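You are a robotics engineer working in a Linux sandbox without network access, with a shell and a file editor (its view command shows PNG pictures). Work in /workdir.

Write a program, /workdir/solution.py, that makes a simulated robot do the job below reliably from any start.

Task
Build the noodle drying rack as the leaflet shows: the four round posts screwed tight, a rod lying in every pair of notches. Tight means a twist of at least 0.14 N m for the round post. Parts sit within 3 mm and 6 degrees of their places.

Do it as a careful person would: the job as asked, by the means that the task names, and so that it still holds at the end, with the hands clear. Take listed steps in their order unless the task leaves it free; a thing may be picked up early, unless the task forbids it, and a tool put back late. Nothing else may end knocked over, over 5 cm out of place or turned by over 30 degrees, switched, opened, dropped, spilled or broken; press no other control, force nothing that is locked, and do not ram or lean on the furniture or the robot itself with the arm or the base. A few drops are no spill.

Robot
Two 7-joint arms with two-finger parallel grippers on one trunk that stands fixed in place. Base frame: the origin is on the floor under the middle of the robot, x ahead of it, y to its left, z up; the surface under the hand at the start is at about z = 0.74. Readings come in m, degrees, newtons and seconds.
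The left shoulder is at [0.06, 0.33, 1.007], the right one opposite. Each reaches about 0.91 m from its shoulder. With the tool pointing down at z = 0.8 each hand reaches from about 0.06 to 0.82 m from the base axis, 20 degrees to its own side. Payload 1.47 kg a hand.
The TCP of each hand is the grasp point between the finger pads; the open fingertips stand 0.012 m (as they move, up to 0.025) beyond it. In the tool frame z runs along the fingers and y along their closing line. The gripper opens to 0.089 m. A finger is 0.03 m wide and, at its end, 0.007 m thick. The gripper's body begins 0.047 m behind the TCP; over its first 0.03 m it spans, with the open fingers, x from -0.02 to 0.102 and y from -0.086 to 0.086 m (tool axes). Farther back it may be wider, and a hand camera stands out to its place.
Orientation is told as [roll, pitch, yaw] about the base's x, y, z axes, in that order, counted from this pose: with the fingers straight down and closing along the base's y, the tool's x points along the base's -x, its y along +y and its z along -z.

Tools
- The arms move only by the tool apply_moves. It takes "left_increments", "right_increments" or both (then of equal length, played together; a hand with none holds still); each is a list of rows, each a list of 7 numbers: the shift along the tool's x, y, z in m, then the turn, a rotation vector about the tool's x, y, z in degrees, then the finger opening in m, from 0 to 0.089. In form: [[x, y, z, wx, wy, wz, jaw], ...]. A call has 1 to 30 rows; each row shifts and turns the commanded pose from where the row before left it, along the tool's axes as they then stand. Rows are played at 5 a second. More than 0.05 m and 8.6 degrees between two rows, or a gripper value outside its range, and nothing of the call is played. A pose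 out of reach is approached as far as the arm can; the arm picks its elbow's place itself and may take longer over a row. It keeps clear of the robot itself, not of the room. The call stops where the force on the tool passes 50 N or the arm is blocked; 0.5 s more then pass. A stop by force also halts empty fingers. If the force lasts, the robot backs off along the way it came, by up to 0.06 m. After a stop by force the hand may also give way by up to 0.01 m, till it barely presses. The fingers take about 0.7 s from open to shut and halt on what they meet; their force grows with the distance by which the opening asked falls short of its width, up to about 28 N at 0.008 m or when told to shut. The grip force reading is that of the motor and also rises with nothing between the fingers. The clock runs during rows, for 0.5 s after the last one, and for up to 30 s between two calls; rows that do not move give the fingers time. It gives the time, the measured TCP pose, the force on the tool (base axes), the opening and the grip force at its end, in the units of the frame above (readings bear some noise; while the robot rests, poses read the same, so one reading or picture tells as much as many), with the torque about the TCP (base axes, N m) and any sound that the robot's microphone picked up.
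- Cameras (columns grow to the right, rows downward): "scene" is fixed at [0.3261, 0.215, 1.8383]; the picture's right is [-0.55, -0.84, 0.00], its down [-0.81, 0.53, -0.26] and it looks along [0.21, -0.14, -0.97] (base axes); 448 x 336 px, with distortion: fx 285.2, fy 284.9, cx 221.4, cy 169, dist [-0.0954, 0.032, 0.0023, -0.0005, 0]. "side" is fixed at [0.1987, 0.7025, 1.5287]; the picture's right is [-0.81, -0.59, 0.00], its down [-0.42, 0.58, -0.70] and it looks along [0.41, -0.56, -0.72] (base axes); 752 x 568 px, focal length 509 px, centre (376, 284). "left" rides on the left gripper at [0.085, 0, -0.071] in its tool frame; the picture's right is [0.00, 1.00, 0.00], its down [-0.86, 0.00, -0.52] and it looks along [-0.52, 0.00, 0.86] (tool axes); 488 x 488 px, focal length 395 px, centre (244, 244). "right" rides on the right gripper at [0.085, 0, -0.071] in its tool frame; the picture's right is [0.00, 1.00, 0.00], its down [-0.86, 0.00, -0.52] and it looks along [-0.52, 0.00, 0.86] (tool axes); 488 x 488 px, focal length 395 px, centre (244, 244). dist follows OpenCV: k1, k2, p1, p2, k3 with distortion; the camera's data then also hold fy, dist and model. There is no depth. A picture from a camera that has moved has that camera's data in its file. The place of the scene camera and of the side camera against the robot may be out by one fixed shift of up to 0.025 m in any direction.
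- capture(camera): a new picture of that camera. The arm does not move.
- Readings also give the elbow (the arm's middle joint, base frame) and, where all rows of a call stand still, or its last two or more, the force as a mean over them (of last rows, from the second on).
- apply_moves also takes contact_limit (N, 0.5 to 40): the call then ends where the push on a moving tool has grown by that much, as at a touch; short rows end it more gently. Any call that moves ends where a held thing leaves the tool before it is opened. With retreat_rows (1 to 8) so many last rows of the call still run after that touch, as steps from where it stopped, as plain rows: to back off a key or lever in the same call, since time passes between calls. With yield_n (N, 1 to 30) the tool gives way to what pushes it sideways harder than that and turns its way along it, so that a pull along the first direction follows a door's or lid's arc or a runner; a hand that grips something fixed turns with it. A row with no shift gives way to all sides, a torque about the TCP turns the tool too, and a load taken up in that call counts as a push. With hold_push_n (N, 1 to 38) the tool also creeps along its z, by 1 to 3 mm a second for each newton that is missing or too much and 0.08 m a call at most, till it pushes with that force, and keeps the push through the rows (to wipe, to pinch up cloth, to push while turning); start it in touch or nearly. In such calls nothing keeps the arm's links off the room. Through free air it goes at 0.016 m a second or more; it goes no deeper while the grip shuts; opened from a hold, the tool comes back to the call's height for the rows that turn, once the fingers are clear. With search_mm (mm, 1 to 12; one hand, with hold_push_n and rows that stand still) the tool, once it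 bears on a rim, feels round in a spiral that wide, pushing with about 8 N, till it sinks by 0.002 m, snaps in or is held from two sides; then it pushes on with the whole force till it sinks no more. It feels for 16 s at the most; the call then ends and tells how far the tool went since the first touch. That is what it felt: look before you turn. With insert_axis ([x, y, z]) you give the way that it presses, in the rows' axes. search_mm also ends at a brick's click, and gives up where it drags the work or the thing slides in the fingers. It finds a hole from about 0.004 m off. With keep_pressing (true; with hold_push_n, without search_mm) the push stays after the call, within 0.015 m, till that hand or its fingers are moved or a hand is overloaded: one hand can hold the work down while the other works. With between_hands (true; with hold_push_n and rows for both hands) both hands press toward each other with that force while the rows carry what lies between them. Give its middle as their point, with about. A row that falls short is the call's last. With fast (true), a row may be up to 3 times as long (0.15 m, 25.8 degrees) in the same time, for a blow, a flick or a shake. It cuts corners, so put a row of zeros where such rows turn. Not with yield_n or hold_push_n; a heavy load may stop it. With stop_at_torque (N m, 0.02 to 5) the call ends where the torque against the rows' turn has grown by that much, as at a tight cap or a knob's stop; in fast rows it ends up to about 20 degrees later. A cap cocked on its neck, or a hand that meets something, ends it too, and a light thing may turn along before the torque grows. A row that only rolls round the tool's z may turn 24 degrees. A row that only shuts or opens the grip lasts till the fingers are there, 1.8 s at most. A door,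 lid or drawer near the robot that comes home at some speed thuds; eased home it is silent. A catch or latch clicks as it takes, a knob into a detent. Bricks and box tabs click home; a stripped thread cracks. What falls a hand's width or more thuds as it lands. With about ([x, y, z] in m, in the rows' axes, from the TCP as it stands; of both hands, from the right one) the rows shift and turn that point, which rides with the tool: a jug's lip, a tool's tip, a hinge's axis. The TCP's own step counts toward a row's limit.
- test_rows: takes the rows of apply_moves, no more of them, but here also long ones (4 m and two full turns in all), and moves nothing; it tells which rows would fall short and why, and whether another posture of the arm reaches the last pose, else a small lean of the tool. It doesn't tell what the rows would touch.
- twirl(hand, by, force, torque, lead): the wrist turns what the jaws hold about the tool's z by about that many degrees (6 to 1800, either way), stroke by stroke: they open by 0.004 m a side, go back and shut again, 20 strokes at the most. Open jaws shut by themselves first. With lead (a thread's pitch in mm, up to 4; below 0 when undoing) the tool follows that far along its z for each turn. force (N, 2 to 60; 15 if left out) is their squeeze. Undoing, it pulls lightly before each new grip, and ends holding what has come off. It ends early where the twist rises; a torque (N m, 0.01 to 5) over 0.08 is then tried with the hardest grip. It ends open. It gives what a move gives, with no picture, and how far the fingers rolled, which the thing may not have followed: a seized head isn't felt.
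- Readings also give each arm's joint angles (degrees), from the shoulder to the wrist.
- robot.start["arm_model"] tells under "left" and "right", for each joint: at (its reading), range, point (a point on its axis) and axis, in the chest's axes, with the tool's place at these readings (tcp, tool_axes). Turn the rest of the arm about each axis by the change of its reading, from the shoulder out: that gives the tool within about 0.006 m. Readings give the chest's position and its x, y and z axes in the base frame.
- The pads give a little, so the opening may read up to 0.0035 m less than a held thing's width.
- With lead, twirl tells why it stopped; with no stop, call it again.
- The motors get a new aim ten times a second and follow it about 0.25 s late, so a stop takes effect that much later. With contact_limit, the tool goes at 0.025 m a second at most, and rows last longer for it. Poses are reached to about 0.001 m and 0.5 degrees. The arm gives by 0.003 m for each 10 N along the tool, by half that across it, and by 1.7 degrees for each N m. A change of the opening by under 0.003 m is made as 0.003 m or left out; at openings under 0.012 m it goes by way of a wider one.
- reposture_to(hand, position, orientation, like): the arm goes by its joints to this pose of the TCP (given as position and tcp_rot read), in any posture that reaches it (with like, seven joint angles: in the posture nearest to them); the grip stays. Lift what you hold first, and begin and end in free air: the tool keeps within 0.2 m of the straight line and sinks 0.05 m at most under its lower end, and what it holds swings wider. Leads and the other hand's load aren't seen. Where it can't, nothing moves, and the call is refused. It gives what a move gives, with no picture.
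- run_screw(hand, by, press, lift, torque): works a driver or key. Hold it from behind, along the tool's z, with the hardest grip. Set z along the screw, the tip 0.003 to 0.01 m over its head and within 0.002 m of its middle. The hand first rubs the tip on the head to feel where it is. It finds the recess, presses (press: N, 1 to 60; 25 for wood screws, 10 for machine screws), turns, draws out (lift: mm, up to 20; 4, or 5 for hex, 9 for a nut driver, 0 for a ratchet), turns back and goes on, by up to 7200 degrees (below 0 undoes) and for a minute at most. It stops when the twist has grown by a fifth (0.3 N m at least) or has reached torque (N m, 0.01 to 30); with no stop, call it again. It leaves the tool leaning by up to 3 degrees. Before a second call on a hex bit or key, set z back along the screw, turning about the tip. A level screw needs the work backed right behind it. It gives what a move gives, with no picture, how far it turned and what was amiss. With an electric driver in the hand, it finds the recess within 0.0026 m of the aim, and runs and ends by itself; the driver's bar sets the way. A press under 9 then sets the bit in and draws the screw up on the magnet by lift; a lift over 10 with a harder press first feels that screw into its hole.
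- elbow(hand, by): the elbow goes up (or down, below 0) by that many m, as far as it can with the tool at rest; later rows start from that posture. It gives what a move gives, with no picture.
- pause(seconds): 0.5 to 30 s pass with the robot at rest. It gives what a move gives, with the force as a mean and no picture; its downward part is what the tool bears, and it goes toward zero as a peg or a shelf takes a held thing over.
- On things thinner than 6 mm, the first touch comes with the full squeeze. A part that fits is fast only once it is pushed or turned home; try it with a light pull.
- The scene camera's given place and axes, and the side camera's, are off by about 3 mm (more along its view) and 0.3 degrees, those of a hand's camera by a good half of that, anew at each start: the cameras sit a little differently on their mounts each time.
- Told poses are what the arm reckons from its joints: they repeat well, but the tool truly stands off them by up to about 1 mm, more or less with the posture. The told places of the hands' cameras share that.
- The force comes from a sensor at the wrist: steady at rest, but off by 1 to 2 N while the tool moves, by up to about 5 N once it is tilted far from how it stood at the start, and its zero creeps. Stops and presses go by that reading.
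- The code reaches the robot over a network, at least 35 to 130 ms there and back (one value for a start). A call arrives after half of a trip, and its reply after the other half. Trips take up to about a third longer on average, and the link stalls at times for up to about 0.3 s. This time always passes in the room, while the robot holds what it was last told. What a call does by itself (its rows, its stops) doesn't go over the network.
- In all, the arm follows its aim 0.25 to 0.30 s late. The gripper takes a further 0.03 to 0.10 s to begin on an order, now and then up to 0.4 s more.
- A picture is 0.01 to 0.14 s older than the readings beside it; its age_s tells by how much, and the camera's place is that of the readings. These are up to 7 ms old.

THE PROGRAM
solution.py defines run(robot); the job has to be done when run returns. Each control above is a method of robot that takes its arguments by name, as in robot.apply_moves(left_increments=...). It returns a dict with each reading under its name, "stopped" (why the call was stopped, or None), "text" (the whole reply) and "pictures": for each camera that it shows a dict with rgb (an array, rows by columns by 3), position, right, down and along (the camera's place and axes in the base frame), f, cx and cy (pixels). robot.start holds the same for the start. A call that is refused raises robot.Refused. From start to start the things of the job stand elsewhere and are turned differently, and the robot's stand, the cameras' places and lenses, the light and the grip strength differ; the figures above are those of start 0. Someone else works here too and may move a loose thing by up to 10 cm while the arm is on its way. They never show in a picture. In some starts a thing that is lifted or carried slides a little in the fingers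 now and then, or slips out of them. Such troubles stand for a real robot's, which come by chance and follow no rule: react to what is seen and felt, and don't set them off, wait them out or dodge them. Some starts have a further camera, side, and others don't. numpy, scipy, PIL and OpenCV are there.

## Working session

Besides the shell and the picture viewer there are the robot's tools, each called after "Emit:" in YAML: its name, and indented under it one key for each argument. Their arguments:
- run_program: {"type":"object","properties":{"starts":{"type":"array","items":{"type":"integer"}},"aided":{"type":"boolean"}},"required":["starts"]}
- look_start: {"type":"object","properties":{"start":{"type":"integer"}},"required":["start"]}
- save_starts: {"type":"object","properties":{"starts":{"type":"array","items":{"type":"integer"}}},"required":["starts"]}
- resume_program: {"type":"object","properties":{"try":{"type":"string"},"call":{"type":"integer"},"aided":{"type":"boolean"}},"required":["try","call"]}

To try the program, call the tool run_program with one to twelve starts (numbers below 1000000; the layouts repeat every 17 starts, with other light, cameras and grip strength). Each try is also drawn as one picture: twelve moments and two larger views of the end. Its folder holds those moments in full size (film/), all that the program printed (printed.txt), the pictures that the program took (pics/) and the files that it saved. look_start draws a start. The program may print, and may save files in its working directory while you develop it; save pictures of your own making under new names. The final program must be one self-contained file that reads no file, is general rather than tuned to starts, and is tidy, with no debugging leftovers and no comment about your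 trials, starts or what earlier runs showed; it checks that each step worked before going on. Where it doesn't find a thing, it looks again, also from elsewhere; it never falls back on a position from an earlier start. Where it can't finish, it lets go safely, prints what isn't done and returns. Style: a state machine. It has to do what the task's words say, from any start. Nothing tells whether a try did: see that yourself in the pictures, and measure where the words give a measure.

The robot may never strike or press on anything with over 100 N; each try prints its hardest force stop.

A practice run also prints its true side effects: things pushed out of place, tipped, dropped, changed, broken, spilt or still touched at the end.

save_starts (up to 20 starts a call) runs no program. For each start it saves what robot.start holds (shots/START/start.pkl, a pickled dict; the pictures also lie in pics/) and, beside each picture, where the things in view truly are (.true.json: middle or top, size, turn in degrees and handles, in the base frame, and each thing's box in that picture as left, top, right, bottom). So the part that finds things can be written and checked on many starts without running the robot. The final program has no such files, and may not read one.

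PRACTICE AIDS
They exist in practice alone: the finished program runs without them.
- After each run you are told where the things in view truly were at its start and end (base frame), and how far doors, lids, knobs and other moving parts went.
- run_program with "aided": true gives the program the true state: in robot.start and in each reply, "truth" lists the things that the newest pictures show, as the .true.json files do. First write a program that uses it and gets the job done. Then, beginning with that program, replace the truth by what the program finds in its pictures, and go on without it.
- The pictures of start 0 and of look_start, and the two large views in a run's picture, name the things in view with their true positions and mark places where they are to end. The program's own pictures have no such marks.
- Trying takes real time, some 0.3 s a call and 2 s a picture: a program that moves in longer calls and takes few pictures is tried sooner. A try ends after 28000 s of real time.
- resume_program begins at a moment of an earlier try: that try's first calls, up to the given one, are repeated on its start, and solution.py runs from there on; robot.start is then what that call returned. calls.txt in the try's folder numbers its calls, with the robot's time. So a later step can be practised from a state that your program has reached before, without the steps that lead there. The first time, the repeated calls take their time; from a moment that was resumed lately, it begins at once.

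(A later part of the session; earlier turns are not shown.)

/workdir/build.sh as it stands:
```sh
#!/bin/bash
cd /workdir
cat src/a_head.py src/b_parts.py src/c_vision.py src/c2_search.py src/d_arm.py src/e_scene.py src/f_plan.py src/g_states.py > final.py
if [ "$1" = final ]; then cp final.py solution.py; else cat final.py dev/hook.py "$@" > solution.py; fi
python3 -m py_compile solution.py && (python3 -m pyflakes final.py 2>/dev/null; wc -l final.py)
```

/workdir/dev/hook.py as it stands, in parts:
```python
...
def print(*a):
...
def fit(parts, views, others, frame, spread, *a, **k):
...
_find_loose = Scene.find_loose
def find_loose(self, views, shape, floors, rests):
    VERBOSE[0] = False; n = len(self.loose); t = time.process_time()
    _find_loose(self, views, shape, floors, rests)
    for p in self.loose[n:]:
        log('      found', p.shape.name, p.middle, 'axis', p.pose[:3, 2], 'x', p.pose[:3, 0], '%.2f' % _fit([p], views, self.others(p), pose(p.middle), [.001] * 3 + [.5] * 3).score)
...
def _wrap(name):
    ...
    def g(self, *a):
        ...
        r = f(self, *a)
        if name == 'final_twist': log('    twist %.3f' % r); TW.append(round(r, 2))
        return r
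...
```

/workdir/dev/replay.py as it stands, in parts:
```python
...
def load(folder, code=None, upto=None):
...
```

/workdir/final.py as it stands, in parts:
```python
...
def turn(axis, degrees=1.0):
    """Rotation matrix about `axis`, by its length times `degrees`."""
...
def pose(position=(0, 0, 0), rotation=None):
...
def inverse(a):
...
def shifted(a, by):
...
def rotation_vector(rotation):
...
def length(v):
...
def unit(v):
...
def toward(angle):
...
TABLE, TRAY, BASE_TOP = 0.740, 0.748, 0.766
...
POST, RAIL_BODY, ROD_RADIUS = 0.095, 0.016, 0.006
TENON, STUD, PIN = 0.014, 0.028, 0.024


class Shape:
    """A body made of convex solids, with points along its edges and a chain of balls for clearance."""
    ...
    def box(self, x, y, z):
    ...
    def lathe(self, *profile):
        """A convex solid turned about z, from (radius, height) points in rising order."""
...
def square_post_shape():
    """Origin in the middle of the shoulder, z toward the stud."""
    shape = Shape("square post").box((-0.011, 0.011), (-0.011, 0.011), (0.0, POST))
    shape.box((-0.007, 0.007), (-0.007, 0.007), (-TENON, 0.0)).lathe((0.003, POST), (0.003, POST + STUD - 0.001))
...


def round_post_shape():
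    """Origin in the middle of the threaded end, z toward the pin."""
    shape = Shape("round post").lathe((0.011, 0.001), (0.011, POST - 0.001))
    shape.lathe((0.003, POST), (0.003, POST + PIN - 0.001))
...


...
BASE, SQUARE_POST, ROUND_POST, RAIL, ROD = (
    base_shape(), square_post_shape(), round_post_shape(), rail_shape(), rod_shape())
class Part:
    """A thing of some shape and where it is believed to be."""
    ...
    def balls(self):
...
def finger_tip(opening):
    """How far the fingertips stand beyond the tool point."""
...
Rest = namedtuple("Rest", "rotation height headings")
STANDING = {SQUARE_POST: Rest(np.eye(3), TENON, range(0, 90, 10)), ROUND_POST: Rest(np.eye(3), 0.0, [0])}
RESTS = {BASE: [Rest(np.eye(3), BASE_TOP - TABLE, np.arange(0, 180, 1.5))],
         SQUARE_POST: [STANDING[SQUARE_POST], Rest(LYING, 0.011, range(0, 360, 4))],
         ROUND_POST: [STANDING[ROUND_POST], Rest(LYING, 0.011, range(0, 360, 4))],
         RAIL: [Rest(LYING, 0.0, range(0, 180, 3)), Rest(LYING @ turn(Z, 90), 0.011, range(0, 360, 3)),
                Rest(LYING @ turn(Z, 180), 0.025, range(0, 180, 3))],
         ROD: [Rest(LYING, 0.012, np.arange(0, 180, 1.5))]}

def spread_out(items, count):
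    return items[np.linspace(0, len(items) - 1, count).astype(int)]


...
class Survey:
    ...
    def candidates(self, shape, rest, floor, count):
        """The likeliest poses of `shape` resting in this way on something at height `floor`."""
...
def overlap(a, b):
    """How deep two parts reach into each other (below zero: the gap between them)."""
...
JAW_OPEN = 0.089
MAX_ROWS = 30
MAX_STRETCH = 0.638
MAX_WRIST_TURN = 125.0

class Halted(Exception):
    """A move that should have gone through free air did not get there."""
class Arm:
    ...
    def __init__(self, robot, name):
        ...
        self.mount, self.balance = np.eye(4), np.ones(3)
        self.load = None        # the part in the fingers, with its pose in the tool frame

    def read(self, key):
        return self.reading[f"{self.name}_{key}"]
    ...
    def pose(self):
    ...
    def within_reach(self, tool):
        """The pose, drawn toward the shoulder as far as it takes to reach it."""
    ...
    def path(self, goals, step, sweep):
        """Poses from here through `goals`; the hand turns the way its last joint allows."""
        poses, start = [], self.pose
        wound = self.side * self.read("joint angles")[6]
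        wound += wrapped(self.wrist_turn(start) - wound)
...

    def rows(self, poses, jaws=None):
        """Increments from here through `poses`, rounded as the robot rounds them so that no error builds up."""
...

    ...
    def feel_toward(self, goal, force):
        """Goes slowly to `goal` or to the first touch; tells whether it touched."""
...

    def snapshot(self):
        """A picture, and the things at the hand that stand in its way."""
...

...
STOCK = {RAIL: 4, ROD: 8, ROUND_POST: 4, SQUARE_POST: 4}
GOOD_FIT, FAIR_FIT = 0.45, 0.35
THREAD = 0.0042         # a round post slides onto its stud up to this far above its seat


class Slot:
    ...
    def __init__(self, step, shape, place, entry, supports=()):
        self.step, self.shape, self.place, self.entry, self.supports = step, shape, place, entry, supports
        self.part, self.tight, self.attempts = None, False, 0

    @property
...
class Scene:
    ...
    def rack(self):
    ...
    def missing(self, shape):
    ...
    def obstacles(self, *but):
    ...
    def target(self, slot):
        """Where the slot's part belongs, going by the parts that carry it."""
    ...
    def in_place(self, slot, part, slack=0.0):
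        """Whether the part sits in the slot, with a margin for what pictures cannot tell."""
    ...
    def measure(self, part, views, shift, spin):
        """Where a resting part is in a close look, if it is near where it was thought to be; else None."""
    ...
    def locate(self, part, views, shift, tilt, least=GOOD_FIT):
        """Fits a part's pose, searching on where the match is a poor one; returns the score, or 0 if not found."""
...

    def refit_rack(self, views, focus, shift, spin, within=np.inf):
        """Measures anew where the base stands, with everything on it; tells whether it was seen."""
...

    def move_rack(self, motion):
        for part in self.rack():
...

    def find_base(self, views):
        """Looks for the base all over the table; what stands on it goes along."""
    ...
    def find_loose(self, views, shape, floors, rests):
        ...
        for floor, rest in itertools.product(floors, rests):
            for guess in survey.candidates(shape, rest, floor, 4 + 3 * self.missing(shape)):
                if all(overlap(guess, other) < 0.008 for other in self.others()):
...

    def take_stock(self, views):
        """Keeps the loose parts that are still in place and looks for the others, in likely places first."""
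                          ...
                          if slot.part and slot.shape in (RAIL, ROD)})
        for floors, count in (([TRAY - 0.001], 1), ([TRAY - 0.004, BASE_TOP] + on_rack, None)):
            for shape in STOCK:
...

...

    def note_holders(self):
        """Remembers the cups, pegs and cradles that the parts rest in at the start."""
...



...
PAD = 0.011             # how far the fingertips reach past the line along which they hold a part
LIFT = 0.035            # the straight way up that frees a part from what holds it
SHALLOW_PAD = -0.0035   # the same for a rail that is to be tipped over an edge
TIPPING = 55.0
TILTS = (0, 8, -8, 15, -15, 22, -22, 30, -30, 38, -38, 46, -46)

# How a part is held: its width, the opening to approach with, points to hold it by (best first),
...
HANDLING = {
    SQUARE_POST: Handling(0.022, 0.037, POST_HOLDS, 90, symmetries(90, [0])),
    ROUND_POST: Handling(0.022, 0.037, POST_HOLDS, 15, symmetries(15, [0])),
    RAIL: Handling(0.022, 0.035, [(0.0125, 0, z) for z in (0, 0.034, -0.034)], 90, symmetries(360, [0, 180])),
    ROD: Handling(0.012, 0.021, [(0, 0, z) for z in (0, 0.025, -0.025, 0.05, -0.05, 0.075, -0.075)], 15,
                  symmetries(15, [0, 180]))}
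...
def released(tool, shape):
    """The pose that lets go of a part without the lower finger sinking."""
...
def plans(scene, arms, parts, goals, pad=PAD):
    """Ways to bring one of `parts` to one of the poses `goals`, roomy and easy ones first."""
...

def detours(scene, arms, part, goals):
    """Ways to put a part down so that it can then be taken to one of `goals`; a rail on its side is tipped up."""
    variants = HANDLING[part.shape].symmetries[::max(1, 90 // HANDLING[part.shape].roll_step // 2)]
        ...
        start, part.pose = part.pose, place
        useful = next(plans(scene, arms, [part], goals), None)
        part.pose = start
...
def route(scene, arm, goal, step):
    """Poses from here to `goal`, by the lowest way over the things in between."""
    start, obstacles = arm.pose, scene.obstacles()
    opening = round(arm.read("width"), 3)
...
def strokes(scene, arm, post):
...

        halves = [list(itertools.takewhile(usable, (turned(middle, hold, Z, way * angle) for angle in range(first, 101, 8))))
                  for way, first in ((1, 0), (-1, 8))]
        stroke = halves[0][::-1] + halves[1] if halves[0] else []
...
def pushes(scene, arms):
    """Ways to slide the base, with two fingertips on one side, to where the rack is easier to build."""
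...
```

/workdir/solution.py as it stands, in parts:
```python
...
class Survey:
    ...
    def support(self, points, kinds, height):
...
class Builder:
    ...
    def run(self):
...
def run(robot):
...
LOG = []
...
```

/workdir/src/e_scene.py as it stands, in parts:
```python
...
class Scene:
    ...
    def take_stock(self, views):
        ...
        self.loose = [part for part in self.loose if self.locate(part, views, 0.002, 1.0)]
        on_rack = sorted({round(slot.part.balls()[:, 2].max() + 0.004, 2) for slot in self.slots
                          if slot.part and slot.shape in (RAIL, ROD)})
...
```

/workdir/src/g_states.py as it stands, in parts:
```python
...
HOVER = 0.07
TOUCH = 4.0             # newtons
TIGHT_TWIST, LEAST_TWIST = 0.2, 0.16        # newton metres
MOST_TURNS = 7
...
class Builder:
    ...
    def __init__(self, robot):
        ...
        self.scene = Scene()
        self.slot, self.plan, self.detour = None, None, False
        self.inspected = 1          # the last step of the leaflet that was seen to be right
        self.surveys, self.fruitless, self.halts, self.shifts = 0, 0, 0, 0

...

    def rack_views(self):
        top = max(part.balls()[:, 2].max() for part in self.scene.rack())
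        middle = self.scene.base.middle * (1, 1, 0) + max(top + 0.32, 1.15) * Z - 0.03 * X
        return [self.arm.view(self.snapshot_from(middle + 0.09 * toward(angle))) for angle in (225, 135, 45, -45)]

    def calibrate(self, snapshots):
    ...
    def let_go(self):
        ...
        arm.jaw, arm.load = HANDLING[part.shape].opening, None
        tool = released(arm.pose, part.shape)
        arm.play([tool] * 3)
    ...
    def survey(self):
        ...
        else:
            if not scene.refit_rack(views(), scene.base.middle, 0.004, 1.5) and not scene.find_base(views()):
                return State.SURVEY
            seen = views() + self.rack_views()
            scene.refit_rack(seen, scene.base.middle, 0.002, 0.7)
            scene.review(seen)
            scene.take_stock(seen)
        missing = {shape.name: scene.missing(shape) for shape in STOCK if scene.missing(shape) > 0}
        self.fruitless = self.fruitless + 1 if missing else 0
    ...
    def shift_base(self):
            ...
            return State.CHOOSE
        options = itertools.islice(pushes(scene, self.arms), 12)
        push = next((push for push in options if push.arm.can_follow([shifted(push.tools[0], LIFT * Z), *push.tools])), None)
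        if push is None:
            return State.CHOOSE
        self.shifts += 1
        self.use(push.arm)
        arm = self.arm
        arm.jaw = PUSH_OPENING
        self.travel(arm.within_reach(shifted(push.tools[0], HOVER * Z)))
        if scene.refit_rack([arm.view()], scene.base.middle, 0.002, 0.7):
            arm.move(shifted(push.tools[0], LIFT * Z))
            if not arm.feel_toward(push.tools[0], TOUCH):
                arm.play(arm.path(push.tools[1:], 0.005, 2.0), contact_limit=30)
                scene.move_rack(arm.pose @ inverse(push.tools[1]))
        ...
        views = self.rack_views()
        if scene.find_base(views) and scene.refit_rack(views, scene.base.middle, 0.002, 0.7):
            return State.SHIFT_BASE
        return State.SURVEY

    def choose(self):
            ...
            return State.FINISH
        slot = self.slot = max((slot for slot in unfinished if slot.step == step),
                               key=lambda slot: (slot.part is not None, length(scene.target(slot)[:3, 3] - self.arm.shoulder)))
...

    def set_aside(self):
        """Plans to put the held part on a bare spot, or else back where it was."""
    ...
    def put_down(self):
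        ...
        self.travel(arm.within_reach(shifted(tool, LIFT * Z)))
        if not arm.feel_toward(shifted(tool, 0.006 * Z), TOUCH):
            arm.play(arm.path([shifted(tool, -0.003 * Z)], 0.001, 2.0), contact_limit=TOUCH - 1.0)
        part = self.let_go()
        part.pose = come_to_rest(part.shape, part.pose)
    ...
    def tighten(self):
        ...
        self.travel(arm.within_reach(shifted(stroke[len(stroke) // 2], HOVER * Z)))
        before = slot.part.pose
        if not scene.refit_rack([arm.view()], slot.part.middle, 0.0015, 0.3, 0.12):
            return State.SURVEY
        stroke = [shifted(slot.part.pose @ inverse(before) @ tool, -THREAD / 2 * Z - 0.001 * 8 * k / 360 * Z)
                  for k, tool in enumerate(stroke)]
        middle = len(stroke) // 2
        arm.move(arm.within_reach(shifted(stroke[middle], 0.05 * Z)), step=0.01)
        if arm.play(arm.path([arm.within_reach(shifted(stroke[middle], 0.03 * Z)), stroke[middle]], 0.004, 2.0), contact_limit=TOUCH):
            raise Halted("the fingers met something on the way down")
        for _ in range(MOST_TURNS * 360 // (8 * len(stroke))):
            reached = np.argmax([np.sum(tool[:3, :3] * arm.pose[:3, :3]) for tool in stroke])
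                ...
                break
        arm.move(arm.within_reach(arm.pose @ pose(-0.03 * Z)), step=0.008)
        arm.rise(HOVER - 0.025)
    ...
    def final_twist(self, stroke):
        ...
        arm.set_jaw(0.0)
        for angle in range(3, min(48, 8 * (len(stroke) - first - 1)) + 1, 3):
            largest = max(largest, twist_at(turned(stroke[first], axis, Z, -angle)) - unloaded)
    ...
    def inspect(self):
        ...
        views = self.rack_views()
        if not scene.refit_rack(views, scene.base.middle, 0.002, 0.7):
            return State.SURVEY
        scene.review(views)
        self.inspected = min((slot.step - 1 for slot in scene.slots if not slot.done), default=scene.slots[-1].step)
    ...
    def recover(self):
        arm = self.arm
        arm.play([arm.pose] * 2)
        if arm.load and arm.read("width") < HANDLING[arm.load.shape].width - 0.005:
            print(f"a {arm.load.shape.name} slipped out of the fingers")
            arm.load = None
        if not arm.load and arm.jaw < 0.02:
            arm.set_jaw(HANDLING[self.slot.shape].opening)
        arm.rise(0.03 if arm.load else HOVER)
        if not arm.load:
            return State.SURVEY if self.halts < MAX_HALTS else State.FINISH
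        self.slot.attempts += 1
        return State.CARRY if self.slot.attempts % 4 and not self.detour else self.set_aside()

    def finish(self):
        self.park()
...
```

```bash
cd /workdir && python3 - <<'EOF'
import re
def sub(path, old, new, count=1):
    s=open(path).read(); assert s.count(old)>=1, (path, old); open(path,'w').write(s.replace(old,new,count))
# ---- parts: apparent sizes
p='src/b_parts.py'
sub(p,'''    shape = Shape("square post").box((-0.011, 0.011), (-0.011, 0.011), (0.0, POST))''',
'''    shape = Shape("square post").box((-POST_HALF, POST_HALF), (-POST_HALF, POST_HALF), (0.0, POST))''')
sub(p,'''lathe((0.011, 0.001), (0.011, POST - 0.001))''','''lathe((POST_HALF, 0.001), (POST_HALF, POST - 0.001))''')
sub(p,'''TENON, STUD, PIN = 0.014, 0.028, 0.024
''','''TENON, STUD, PIN = 0.014, 0.028, 0.024
POST_HALF = 0.01087     # as a post with its eased edges shows in a picture
''')
# ---- arm
p='src/d_arm.py'
sub(p,'''        self.load = None        # the part in the fingers, with its pose in the tool frame
''','''        self.load = None        # the part in the fingers, with its pose in the tool frame
        self.aim = self.pose    # the commanded pose, from which the rows count
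''')
sub(p,'''        poses, start = [], self.pose
''','''        poses, start = [], self.aim
''')
s=open(p).read()
a=s.index('    def rows(self'); b=s.index('    def snapshot(self')
s=s[:a]+'''    def rows(self, poses):
        """Increments through `poses`, rounded as the robot rounds them, and the pose that they lead to."""
        rows, aim = [], self.aim
        for goal in poses:
            change = inverse(aim) @ goal
            shift, spin = np.round(change[:3, 3], 4), np.round(rotation_vector(change[:3, :3]), 1)
            rows.append([*shift.tolist(), *spin.tolist(), round(float(self.jaw), 4)])
            aim = aim @ pose(shift, turn(spin))
        return rows, aim

    def can_follow(self, goals):
        rows, _ = self.rows(self.path(goals, 0.5, 60.0))
        reply = self.robot.test_rows(**{f"{self.name}_increments": rows[:MAX_ROWS]})
        return f"{self.name} hand would fall short" not in reply

    def play(self, poses, **options):
        """Goes through `poses`, a row each; returns why it was stopped, or None."""
        for batch in np.array_split(poses, int(np.ceil(len(poses) / MAX_ROWS))):
            rows, aim = self.rows(batch)
            self.reading = self.robot.apply_moves(**{f"{self.name}_increments": rows}, **options)
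            error = inverse(aim) @ self.pose
            on_course = length(error[:3, 3]) < 0.003
            if self.reading["stopped"] or "hold_push_n" in options or not (on_course or options):
                trust = 1.0
            else:       # the readings scatter about the commanded pose, so they only slowly correct it
                trust = on_course * min(0.25 + 2.0 * length((aim - self.aim)[:3, 3]), 0.8)
            self.aim = aim @ pose(trust * error[:3, 3], turn(rotation_vector(error[:3, :3]), trust))
            if self.reading["stopped"]:
                break
        return self.reading["stopped"]

    def follow(self, poses):
        """Goes through `poses` in free air."""
        stopped = self.play(poses)
        if not stopped and length(self.pose[:3, 3] - poses[-1][:3, 3]) > 0.004:
            stopped = self.play(self.path(poses[-1:], 0.015, 5.0))
        if stopped or length(self.pose[:3, 3] - poses[-1][:3, 3]) > 0.008:
            raise Halted(stopped or "the arm fell short")

    def move(self, *goals, step=0.02):
        self.follow(self.path(goals, step, 7.5))

    def rise(self, by):
        self.follow([self.within_reach(tool) for tool in self.path([shifted(self.aim, by * Z)], 0.012, 7.5)])

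    def feel_through(self, *goals, force=TOUCH, step=0.004):
        """Goes slowly through `goals` or up to the first touch; tells whether it was stopped."""
        return bool(self.play(self.path(goals, step, 2.0), contact_limit=force))

    def set_jaw(self, opening):
        self.jaw = opening
        self.play([self.aim])

'''+s[b:]
s=s.replace('''MAX_ROWS = 30
''','''MAX_ROWS = 30
TOUCH = 4.0             # newtons
''')
open(p,'w').write(s)
sub('src/f_plan.py','start, obstacles = arm.pose, scene.obstacles()','start, obstacles = arm.aim, scene.obstacles()')

# ---- search: leaning rests
p='src/c2_search.py'
sub(p,'''def spread_out(items, count):''','''def leaning_rests(shape):
    """The ways in which a part can lie with one end propped up on something."""
    span = np.ptp(shape.balls[:, 2])
    lifts = np.arange(0.018, 0.47 * span, 0.018)
    for rest, lift in itertools.product(RESTS[shape], [*lifts, *-lifts] if shape in STANDING else lifts):
        if rest is not STANDING.get(shape):
            rotation = turn(Y, np.degrees(np.arcsin(lift / span))) @ rest.rotation
            yield Rest(rotation, -np.min(shape.edges[:, 0] @ rotation[2]), np.arange(0, 360, rest.headings[1]))


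def spread_out(items, count):''')

# ---- scene
p='src/e_scene.py'
sub(p,'''        self.part, self.tight, self.attempts = None, False, 0
''','''        self.part, self.tight, self.approved, self.attempts = None, False, False, 0

    def fill(self, part):
        self.part, self.tight, self.approved = part, False, False
''')
s=open(p).read()
a=s.index('    def refit_rack('); b=s.index('    def move_rack(')
s=s[:a]+'''    def sight_rack(self, views, focus, shift=0.002, spin=0.7, within=np.inf):
        """The motion from where the rack is believed to stand to where these views show it; None if they do not."""
        found = fit(self.rack(), views, self.loose, pose(focus), [shift, shift, 0.0005, 0.0, 0.0, spin], within)
        return found.motion if found.score > FAIR_FIT else None

    def refit_rack(self, views, shift=0.002, spin=0.7):
        """Measures anew where the base stands, with everything on it; tells whether it was seen."""
        motion = self.sight_rack(views, self.base.middle, shift, spin)
        if motion is not None:
            self.move_rack(shifted(motion, (BASE_TOP - (motion @ self.base.pose)[2, 3]) * Z))
        return motion is not None

'''+s[b:]
s=s.replace('''    def find_loose(self, views, shape, floors, rests):''','''    def find_loose(self, views, shape, floors, rests, tries):''')
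s=s.replace('''survey.candidates(shape, rest, floor, 4 + 3 * self.missing(shape)):''','''survey.candidates(shape, rest, floor, tries * (1 + self.missing(shape))):''')
a=s.index('        for floors, count in (([TRAY - 0.001], 1)'); b=s.index('    def note_holders(')
s=s[:a]+'''        stages = (([TRAY - 0.001], lambda shape: RESTS[shape][:1], 3),
                  ([TRAY - 0.004, BASE_TOP] + on_rack, RESTS.get, 3),
                  ([TRAY - 0.003, BASE_TOP], leaning_rests, 1))
        for (floors, rests, tries), shape in itertools.product(stages, STOCK):
            if self.missing(shape) > 0:
                self.find_loose(views, shape, floors, rests(shape), tries)

    def review(self, views):
        """Measures the topmost parts of the rack; those that are gone or out of place leave their slots."""
        for slot in reversed(self.slots):
            if slot.part and not any(slot in other.supports for other in self.slots if other.part):
                part, before = slot.part, slot.part.pose
                if not self.locate(part, views, 0.0015, 0.7, FAIR_FIT):
                    print(f"{slot}: not seen there")
                    slot.fill(None)
                elif not slot.tight and not self.in_place(slot, part, 0.0008 * slot.approved):
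                    print(f"{slot}: out of place")
                    slot.fill(None)
                    self.loose.append(part)
                else:
                    slot.approved = True
                    part.pose = before if slot.shape in STANDING else part.pose

    def occupants(self, slot):
        """The loose parts that lie where the slot's part belongs."""
        return [part for part in self.loose if overlap(part, Part(slot.shape, self.target(slot))) > -0.002]

'''+s[b:]
open(p,'w').write(s)

# ---- plan
p='src/f_plan.py'
sub(p,'''def detours(scene, arms, part, goals):
    """Ways to put a part down so that it can then be taken to one of `goals`; a rail on its side is tipped up."""''',
'''def detours(scene, arms, part, goals=None):
    """Ways to lay a part on a bare spot, from where it can go to one of `goals`; a rail on its side is tipped up."""''')
sub(p,'''        useful = next(plans(scene, arms, [part], goals), None)''','''        useful = goals is None or next(plans(scene, arms, [part], goals), None)''')

# ---- states
p='src/g_states.py'
sub(p,'''TOUCH = 4.0             # newtons
''','''SEATING_FORCE = 8.0     # newtons
''')
sub(p,'''        self.slot, self.plan, self.detour = None, None, False
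''','''        self.slot, self.plan, self.detour = None, None, False
        self.goal, self.sighting = None, None       # the held part's pose in its slot, and a close look's correction
''')
sub(p,'''    def rack_views(self):
        top = max(part.balls()[:, 2].max() for part in self.scene.rack())
        middle = self.scene.base.middle * (1, 1, 0) + max(top + 0.32, 1.15) * Z - 0.03 * X
        return [self.arm.view(self.snapshot_from(middle + 0.09 * toward(angle))) for angle in (225, 135, 45, -45)]
''','''    def rack_views(self, offsets=((-1, -1), (-1, 1), (1, 1), (1, -1))):
        top = max(part.balls()[:, 2].max() for part in self.scene.rack())
        middle = self.scene.base.middle * (1, 1, 0) + max(top + 0.32, 1.15) * Z - 0.03 * X
        return [self.arm.view(self.snapshot_from(middle + 0.064 * np.array([x, y, 0]))) for x, y in offsets]
''')
sub(p,'''        tool = released(arm.pose, part.shape)''','''        tool = released(arm.aim, part.shape)''')
sub(p,'''            if not scene.refit_rack(views(), scene.base.middle, 0.004, 1.5) and not scene.find_base(views()):
                return State.SURVEY
            seen = views() + self.rack_views()
            scene.refit_rack(seen, scene.base.middle, 0.002, 0.7)
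            scene.review(seen)
            scene.take_stock(seen)
''','''            if not scene.refit_rack(views(), 0.004, 1.5) and not scene.find_base(views()):
                return State.SURVEY
            close_views = self.rack_views()
            scene.refit_rack(close_views)
            scene.review(close_views)
            scene.take_stock(views() + close_views)
''')
sub(p,'''        if scene.refit_rack([arm.view()], scene.base.middle, 0.002, 0.7):
            arm.move(shifted(push.tools[0], LIFT * Z))
            if not arm.feel_toward(push.tools[0], TOUCH):
''','''        if scene.refit_rack([arm.view()]):
            arm.move(shifted(push.tools[0], LIFT * Z))
            if not arm.feel_through(push.tools[0]):
''')
sub(p,'''        if scene.find_base(views) and scene.refit_rack(views, scene.base.middle, 0.002, 0.7):
            return State.SHIFT_BASE
        return State.SURVEY
''','''        return State.SHIFT_BASE if scene.find_base(views) and scene.refit_rack(views) else State.SURVEY
''')
s=open(p).read()
a=s.index('        slot = self.slot = max('); b=s.index('    def set_aside(self')
s=s[:a]+'''        slot = self.slot = max((slot for slot in unfinished if slot.step == step), key=lambda slot: (
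            bool(slot.part or scene.occupants(slot)), length(scene.target(slot)[:3, 3] - self.arm.shoulder)))
        slot.attempts += 1
        if slot.attempts > MAX_ATTEMPTS:
            return State.FINISH
        if slot.part:
            return State.TIGHTEN
        for self.detour, options in self.ways_to_fill(slot):
            for self.plan in itertools.islice(options, 25):
                pick, place = np.array([self.plan.part.pose, self.plan.goal]) @ inverse(self.plan.grip)
                self.use(self.plan.arm)
                if self.arm.can_follow([shifted(pick, LIFT * Z), pick, shifted(place, LIFT * Z), place]):
                    return State.APPROACH
        print(f"{slot}: no way to get a part there")
        slot.attempts += 2
        return State.SURVEY

    def ways_to_fill(self, slot):
        """Groups of plans, each with whether it only lays a part aside; what lies in the slot is moved first."""
        scene, arms, occupants = self.scene, list(self.arms), self.scene.occupants(slot)
        goals = scene.target(slot) @ HANDLING[slot.shape].symmetries
        parts = [part for part in occupants or scene.loose if part.shape is slot.shape]
        if len(occupants) <= 1:
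            yield False, plans(scene, arms, parts, goals)
        for part in occupants or parts:
            yield True, detours(scene, arms, part, None if occupants else goals)

    def approach(self):
        arm, scene, part = self.arm, self.scene, self.plan.part
        if part.shape is ROD:       # its ends, and the second rail, are out of sight from close by
            if not scene.refit_rack(self.rack_views([(0, 0)])):
                return State.SURVEY
            where = scene.measure(part, [arm.view(self.snapshot_from(part.middle + 0.33 * Z - 0.02 * X))], 0.003, 0.7)
            if where is None:
                return self.lose_sight_of(part)
            part.pose = where
        arm.jaw = self.plan.opening
        self.travel(arm.within_reach(shifted(part.pose @ inverse(self.plan.grip), HOVER * Z)))
        return State.GRASP if self.follow_with_eye(part, 0.003) else self.lose_sight_of(part)

    def follow_with_eye(self, part, shift):
        where = self.scene.measure(part, [self.arm.view()], shift, 2.5)
        if where is not None:
            lengthwise = (where[:3, 3] - part.pose[:3, 3]) @ where[:3, 2] if part.shape is ROD else 0.0
            part.pose = shifted(where, -lengthwise * where[:3, 2])
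        return where is not None

    def grasp(self):
        arm, part, grip = self.arm, self.plan.part, self.plan.grip
        pick = part.pose @ inverse(grip)
        if arm.feel_through(arm.within_reach(shifted(pick, (HOVER - 0.015) * Z)), shifted(pick, LIFT * Z), pick):
            if arm.pose[2, 3] - pick[2, 3] > 0.004:
                raise Halted("the fingers met something on the way down")
            arm.rise(0.0015)
        if not self.follow_with_eye(part, 0.0015):
            arm.rise(HOVER)
            return self.lose_sight_of(part)
        aside = (part.pose @ inverse(grip) - arm.pose)[:3, 3] @ arm.pose[:3, 1]
        if abs(aside) > 0.001:
            arm.move(arm.aim @ pose(aside * Y))
        arm.set_jaw(0.0)
        if not self.grips(part):
            arm.set_jaw(self.plan.opening)
            raise Halted("the fingers did not close on the part")
        self.scene.loose.remove(part)
        arm.load = Part(part.shape, inverse(arm.pose) @ part.pose)
        arm.rise(LIFT)
        return State.PUT_DOWN if self.detour else State.CARRY

    def grips(self, part):
        return abs(self.arm.read("width") - HANDLING[part.shape].width) < 0.0045

    def carry(self):
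        arm, scene, slot = self.arm, self.scene, self.slot
        goals = scene.target(slot) @ HANDLING[slot.shape].symmetries
        self.goal = goals[np.argmax(np.sum(goals[:, :3, :3] * self.plan.goal[:3, :3], (1, 2)))]
        place = self.goal @ inverse(arm.load.pose)
        ahead = unit(place[:3, 0] * (1, 1, 0)) * (0.0 if slot.shape in STANDING else 0.03)
        spots = [shifted(place, (slot.entry + 0.035) * Z + ahead + 0.04 * side * place[:3, 1]) for side in (-1, 1)]
        spots.sort(key=arm.stretch, reverse=slot.attempts % 2 == 0)
        self.travel(arm.within_reach(spots[0]))
        view = arm.view()
        self.sighting = scene.sight_rack([view], self.goal[:3, 3], spin=0.5, within=0.12 if slot.shape in STANDING else 0.2)
        if self.sighting is None:
            print("the rack is not where it was")
            views = self.rack_views()
            return self.try_again() if scene.find_base(views) and scene.refit_rack(views) else self.set_aside()
        if slot.shape is ROD:
            lengthwise = (self.sighting @ self.goal - self.goal)[:3, 3] @ self.goal[:3, 2]
            self.sighting = shifted(self.sighting, -lengthwise * self.goal[:3, 2])
        self.measure_load(view)
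        return State.SEAT

    def measure_load(self, view):
        """Finds how the part sits in the fingers; it may have slid."""
        arm = self.arm
        view.in_hand = view.in_hand[:1]
        held, grip = Part(arm.load.shape, arm.pose @ arm.load.pose), arm.pose @ pose((finger_tip(0.0) - PAD) * Z)
        firm = fit([held], [view], [], grip, [0.001, 0.0007, 0.001, 0.5, 1.0, 0.5])
        slid = fit([held], [view], [], grip, [0.004, 0.0007, 0.004, 0.5, 4.0, 0.5])
        found = slid if slid.score > firm.score + (0.1 if held.shape is ROD else 0.03) else firm
        if found.score > FAIR_FIT:
            arm.load.pose = inverse(arm.pose) @ found.motion @ held.pose

    def seat(self):
        arm, slot = self.arm, self.slot
        rest = THREAD if slot.shape is ROUND_POST else 0.0
        goal = shifted(self.sighting @ self.goal, rest * Z)
        place, depth = goal @ inverse(arm.load.pose), slot.entry - rest

        def gap():
            return (arm.pose @ arm.load.pose - goal)[2, 3]

        over = arm.within_reach(shifted(place, (depth + 0.02) * Z))
        if not arm.feel_through(over, over, shifted(place, (depth + 0.006) * Z), force=SEATING_FORCE):
            arm.feel_through(shifted(place, -0.006 * Z), force=SEATING_FORCE, step=0.002)
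        if self.grips(slot) and min(depth / 2, 0.006) < gap() < depth + 0.004:
            arm.play([arm.aim] * 5, hold_push_n=SEATING_FORCE, search_mm=4, insert_axis=(-arm.pose[2, :3]).tolist())
        if not self.grips(slot):
            raise Halted("the fingers lost their hold")
        if gap() > min(depth / 2, 0.006):
            print(f"{slot}: it does not go in")
            arm.rise(LIFT)
            return self.try_again()
        slot.fill(Part(slot.shape, shifted(self.goal, rest * Z)))
        self.let_go()
        return State.CHECK

    def try_again(self):
        self.slot.attempts += 1
        return State.CARRY if self.slot.attempts % 4 and not self.detour else self.set_aside()

'''+s[b:]
s=s.replace('''        if not arm.feel_toward(shifted(tool, 0.006 * Z), TOUCH):
            arm.play(arm.path([shifted(tool, -0.003 * Z)], 0.001, 2.0), contact_limit=TOUCH - 1.0)
''','''        if not arm.feel_through(shifted(tool, 0.006 * Z)):
            arm.feel_through(shifted(tool, -0.003 * Z), force=TOUCH - 1.0, step=0.001)
''')
s=s.replace('''        before = slot.part.pose
        if not scene.refit_rack([arm.view()], slot.part.middle, 0.0015, 0.3, 0.12):
            return State.SURVEY
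        stroke = [shifted(slot.part.pose @ inverse(before) @ tool, -THREAD / 2 * Z - 0.001 * 8 * k / 360 * Z)
                  for k, tool in enumerate(stroke)]
        middle = len(stroke) // 2
        arm.move(arm.within_reach(shifted(stroke[middle], 0.05 * Z)), step=0.01)
        if arm.play(arm.path([arm.within_reach(shifted(stroke[middle], 0.03 * Z)), stroke[middle]], 0.004, 2.0), contact_limit=TOUCH):
            raise Halted("the fingers met something on the way down")
''','''        where = scene.measure(slot.part, [arm.view()], 0.002, 0.0)
        if where is None:
            return State.SURVEY
        aside = (Part(ROUND_POST, where).middle - slot.part.middle) * (1, 1, 0)
        stroke = [shifted(tool, aside - (THREAD / 2 + PITCH * STROKE_STEP * k / 360) * Z) for k, tool in enumerate(stroke)]
        if arm.feel_through(*[arm.within_reach(shifted(stroke[len(stroke) // 2], height * Z)) for height in (0.05, 0.03, 0.0)]):
            raise Halted("the fingers met something on the way down")
''')
s=s.replace('range(MOST_TURNS * 360 // (8 * len(stroke)))','range(MOST_TURNS * 360 // (STROKE_STEP * (len(stroke) - 1)))')
s=s.replace('min(48, 8 * (len(stroke) - first - 1))','min(48, STROKE_STEP * (len(stroke) - first - 1))')
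s=s.replace('arm.move(arm.within_reach(arm.pose @ pose(-0.03 * Z)), step=0.008)','arm.move(arm.within_reach(arm.aim @ pose(-0.03 * Z)), step=0.008)')
s=s.replace('''        if not scene.refit_rack(views, scene.base.middle, 0.002, 0.7):
            return State.SURVEY
        scene.review(views)''','''        if not scene.refit_rack(views):
            return State.SURVEY
        scene.review(views)''')
s=s.replace('''        arm.play([arm.pose] * 2)
        if arm.load and arm.read("width") < HANDLING[arm.load.shape].width - 0.005:
            print(f"a {arm.load.shape.name} slipped out of the fingers")
            arm.load = None
        if not arm.load and arm.jaw < 0.02:
            arm.set_jaw(HANDLING[self.slot.shape].opening)
''','''        arm.play([arm.aim] * 2)
        if arm.load and arm.read("width") < HANDLING[arm.load.shape].width - 0.005:
            print(f"a {arm.load.shape.name} slipped out of the fingers")
            arm.load = None
        if not arm.load and arm.jaw < 0.02:
            arm.set_jaw(arm.read("width") + 0.015)
''')
s=s.replace('''        self.slot.attempts += 1
        return State.CARRY if self.slot.attempts % 4 and not self.detour else self.set_aside()

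    def finish''','''        return self.try_again()

    def finish''')
open(p,'w').write(s)
sub('src/e_scene.py','''THREAD = 0.0042         # a round post slides onto its stud up to this far above its seat
''','''THREAD, PITCH = 0.0042, 0.001       # a round post slides onto its stud up to THREAD above its seat
''')
sub('src/f_plan.py','''TIPPING = 55.0
''','''TIPPING = 55.0
STROKE_STEP = 8
''')
sub('src/f_plan.py','''for angle in range(first, 101, 8))))
                  for way, first in ((1, 0), (-1, 8))]''','''for angle in range(first, 101, STROKE_STEP))))
                  for way, first in ((1, 0), (-1, STROKE_STEP))]''')
sub('dev/hook.py','def find_loose(self, views, shape, floors, rests):','def find_loose(self, views, shape, floors, rests, tries):')
sub('dev/hook.py','_find_loose(self, views, shape, floors, rests)\n','_find_loose(self, views, shape, floors, rests, tries)\n')
sub('dev/hook.py','TW.append(round(r, 2))','TW.append(round(float(r), 2))')
EOF
./build.sh; grep -n "feel_toward\|settle\|self.aim()" final.py
```

```text
1743 final.py
```

```bash
cd /workdir && python3 - <<'EOF'
def sub(path, old, new, count=1):
    s=open(path).read(); assert s.count(old)>=1, (path, old); open(path,'w').write(s.replace(old,new,count))
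sub('src/e_scene.py','''        on_rack = sorted({round(''','''        for slot in self.slots:         # a part may have dropped right into its place
            if not slot.part and all(support.part for support in slot.supports) and self.missing(slot.shape) > 0 < len(self.loose):
                part = Part(slot.shape, self.target(slot))
                if self.locate(part, views, 0.0015, 0.7, GOOD_FIT + 0.05) and self.in_place(slot, part) and not self.occupants(slot):
                    slot.fill(part)
        on_rack = sorted({round(''')
s=open('src/e_scene.py').read()
s=s.replace(''' and self.missing(slot.shape) > 0 < len(self.loose):''',''' and self.missing(slot.shape) > 0:''')
open('src/e_scene.py','w').write(s)
EOF
./build.sh && cat > dev/r5.py <<'EOF'
import sys; sys.path.insert(0,'dev')
from replay import *
m, robot = load(sys.argv[1], 'solution.py', upto=int(sys.argv[2]))
m.run(robot,dump=False)
print('\n'.join(l[:200] for l in m.LOG[-int(sys.argv[3]):]))
EOF
time python3 dev/r5.py runs/016_start0 80 40
```

```text
1748 final.py
DIVERGED at 66 test_rows apply_moves
sim 155s real 38s cpu 58s calls 67 surveys 1 halts 0 shifts 1 twists []
  46    90.4       found round post [ 0.5897 -0.2493  0.8115] axis [-0.004   0.0013  1.    ] x [1.    0.    0.004] 0.79
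  46    90.4       found round post [ 0.5897 -0.3693  0.8124] axis [-0.0031  0.0011  1.    ] x [1.     0.     0.0031] 0.78
  46    90.4       found round post [ 0.5895 -0.3093  0.8116] axis [-0.0021  0.0008  1.    ] x [1.     0.     0.0021] 0.78
  46    90.4       found round post [ 0.5895 -0.1893  0.8119] axis [-0.0021  0.0006  1.    ] x [1.     0.     0.0021] 0.78
  46    90.4       searched round post [0.747] 9s
  46    90.4       found square post [ 0.6424 -0.1894  0.8216] axis [-0.0049  0.0032  1.    ] x [0.9999 0.0104 0.0049] 0.68
  46    90.4       found square post [ 0.6423 -0.3091  0.8219] axis [-0.0077 -0.0043  1.    ] x [0.9981 0.0611 0.008 ] 0.67
  46    90.4       found square post [ 0.6424 -0.2494  0.822 ] axis [-0.0047  0.0036  1.    ] x [0.9997 0.0224 0.0046] 0.67
  46    90.4       found square post [ 0.6425 -0.3692  0.8219] axis [-0.0064  0.0069  1.    ] x [-0.0016  1.     -0.0069] 0.65
  46    90.4       searched square post [0.747] 11s
  46    90.4 SHIFT_BASE right 
  47    90.4     test_rows left hand would fall short: row 2, 3, 4, 5, 6, 7, 8 (row 2: the arm would meet the other arm; short by 0.156 m and 8.0 degrees; no clear posture reaches the last pose from h
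  48    90.4     test_rows left hand would fall short: row 2, 3, 4, 5, 6, 7, 8 (row 2: the arm would meet the other arm; short by 0.13 m and 7.0 degrees; no clear posture reaches the last pose from he
  50   126.5     r 26 p [0.3614, -0.4721, 1.1113] [-5.3, 14.2, 159.1] F [-0.1, -0.9, 0.0] T [0.13, 0.0, 0.03] w 0.0889   
  51   131.3     l 17 p [0.7051, 0.0952, 0.8343] [-0.2, -0.2, 171.5] F [0.1, -0.2, -0.4] T [0.03, 0.01, 0.0] w 0.07   
  52   131.3     capture left
  52   131.3       fit base 1 views 1 score 0.63 103 at [0.5574 0.0479 0.753 ] d [-0.6 -0.2  0. ] [0. 0. 0.]
  53   133.2     l 2 p [0.7053, 0.0949, 0.7992] [-0.1, 0.1, 171.5] F [0.1, -0.1, -0.5] T [0.02, 0.01, 0.0] w 0.07   
  54   135.7     l 9 p [0.7047, 0.0943, 0.7653] [-0.1, 0.1, 171.5] F [0.2, -0.4, -0.3] T [0.07, 0.02, 0.0] w 0.07 {'contact_limit': 4.0}  
  55   140.9     l 23 p [0.6047, 0.107, 0.7694] [0.3, 0.7, -174.8] F [8.0, 1.4, 1.9] T [0.14, 0.1, -0.11] w 0.07 {'contact_limit': 30}  
  56   142.1     l 5 p [0.613, 0.1059, 0.7649] [0.4, 0.0, -174.8] F [0.2, -0.4, -0.3] T [0.06, 0.03, -0.01] w 0.07   
  57   142.9     l 1 p [0.618, 0.1081, 0.7692] [0.3, 0.7, -174.9] F [0.3, -0.2, -0.5] T [0.04, 0.04, 0.0] w 0.07   
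  58   144.7     l 6 p [0.6187, 0.108, 0.8394] [0.2, 0.7, -174.8] F [0.2, -0.1, -0.7] T [0.02, 0.03, 0.0] w 0.07   
  59   147.5     l 11 p [0.3543, -0.0186, 1.0489] [0.1, 27.9, 156.1] F [0.4, -0.1, -0.6] T [0.0, 0.01, -0.01] w 0.0889   
  60   147.5     capture left
  61   149.9     l 4 p [0.3528, 0.1033, 1.0468] [-0.1, 27.9, 162.1] F [0.3, -0.2, -0.6] T [0.01, 0.0, 0.01] w 0.0889   
  62   149.9     capture left
  63   152.2     l 4 p [0.4783, 0.1023, 1.0479] [0.2, 28.1, 166.4] F [0.3, 0.1, -0.3] T [-0.02, 0.01, -0.01] w 0.0889   
  64   152.2     capture left
  65   154.6     l 4 p [0.4815, -0.0219, 1.0477] [-0.2, 28.0, 161.0] F [0.2, -0.1, -0.8] T [-0.01, -0.03, 0.0] w 0.0889   
  66   154.6     capture left
  66   154.6       fit base 1 views 4 score 0.88 1111 at [0.482 0.042 0.766] d [ 1.3 -0.3  0. ] [ 0.   0.  -0.6]
  66   154.6       fit base 1 views 4 score 0.46 1035 at [0.48  0.074 0.766] d [ 0.3 -0.1  0. ] [ 0.   0.  -0.6]
  66   154.6       fit base 1 views 4 score 0.44 1109 at [0.486 0.01  0.766] d [ 0.4 -0.5  0. ] [ 0.   0.  -0.6]
  66   154.6       fit base 1 views 4 score 0.44 1120 at [0.484 0.026 0.766] d [0.8 1.  0. ] [ 0.   0.  -0.6]
  66   154.6       fit base 1 views 4 score 0.45 1083 at [0.482 0.058 0.766] d [-0.  -1.6  0. ] [ 0.   0.  -0.5]
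  66   154.6       fit base 1 views 4 score 0.23 1015 at [0.49  0.09  0.766] d [-0.5  0.8  0. ] [0.  0.  0.2]
  66   154.6       fit base 1 views 4 score 0.88 1111 at [0.4833 0.0417 0.753 ] d [ 0.  -0.  -0.1] [ 0.  0. -0.]
  66   154.6 SHIFT_BASE left 
  66   154.6 CHOOSE left 
real	0m38.570s
user	0m57.559s
sys	0m0.968s
```

```bash
cd /workdir && python3 - <<'EOF'
def sub(path, old, new, count=1):
    s=open(path).read(); assert s.count(old)>=1, (path, old); open(path,'w').write(s.replace(old,new,count))
sub('src/g_states.py','''        options = itertools.islice(pushes(scene, self.arms), 12)
        push = next((push for push in options if push.arm.can_follow([shifted(push.tools[0], LIFT * Z), *push.tools])), None)
        if push is None:
            return State.CHOOSE
        self.shifts += 1
        self.use(push.arm)
''','''        for push in itertools.islice(pushes(scene, list(self.arms)), 12):
            self.use(push.arm)
            if self.arm.can_follow([shifted(push.tools[0], LIFT * Z), *push.tools]):
                break
        else:
            return State.CHOOSE
        self.shifts += 1
''')
EOF
./build.sh
```

```text
1749 final.py
```

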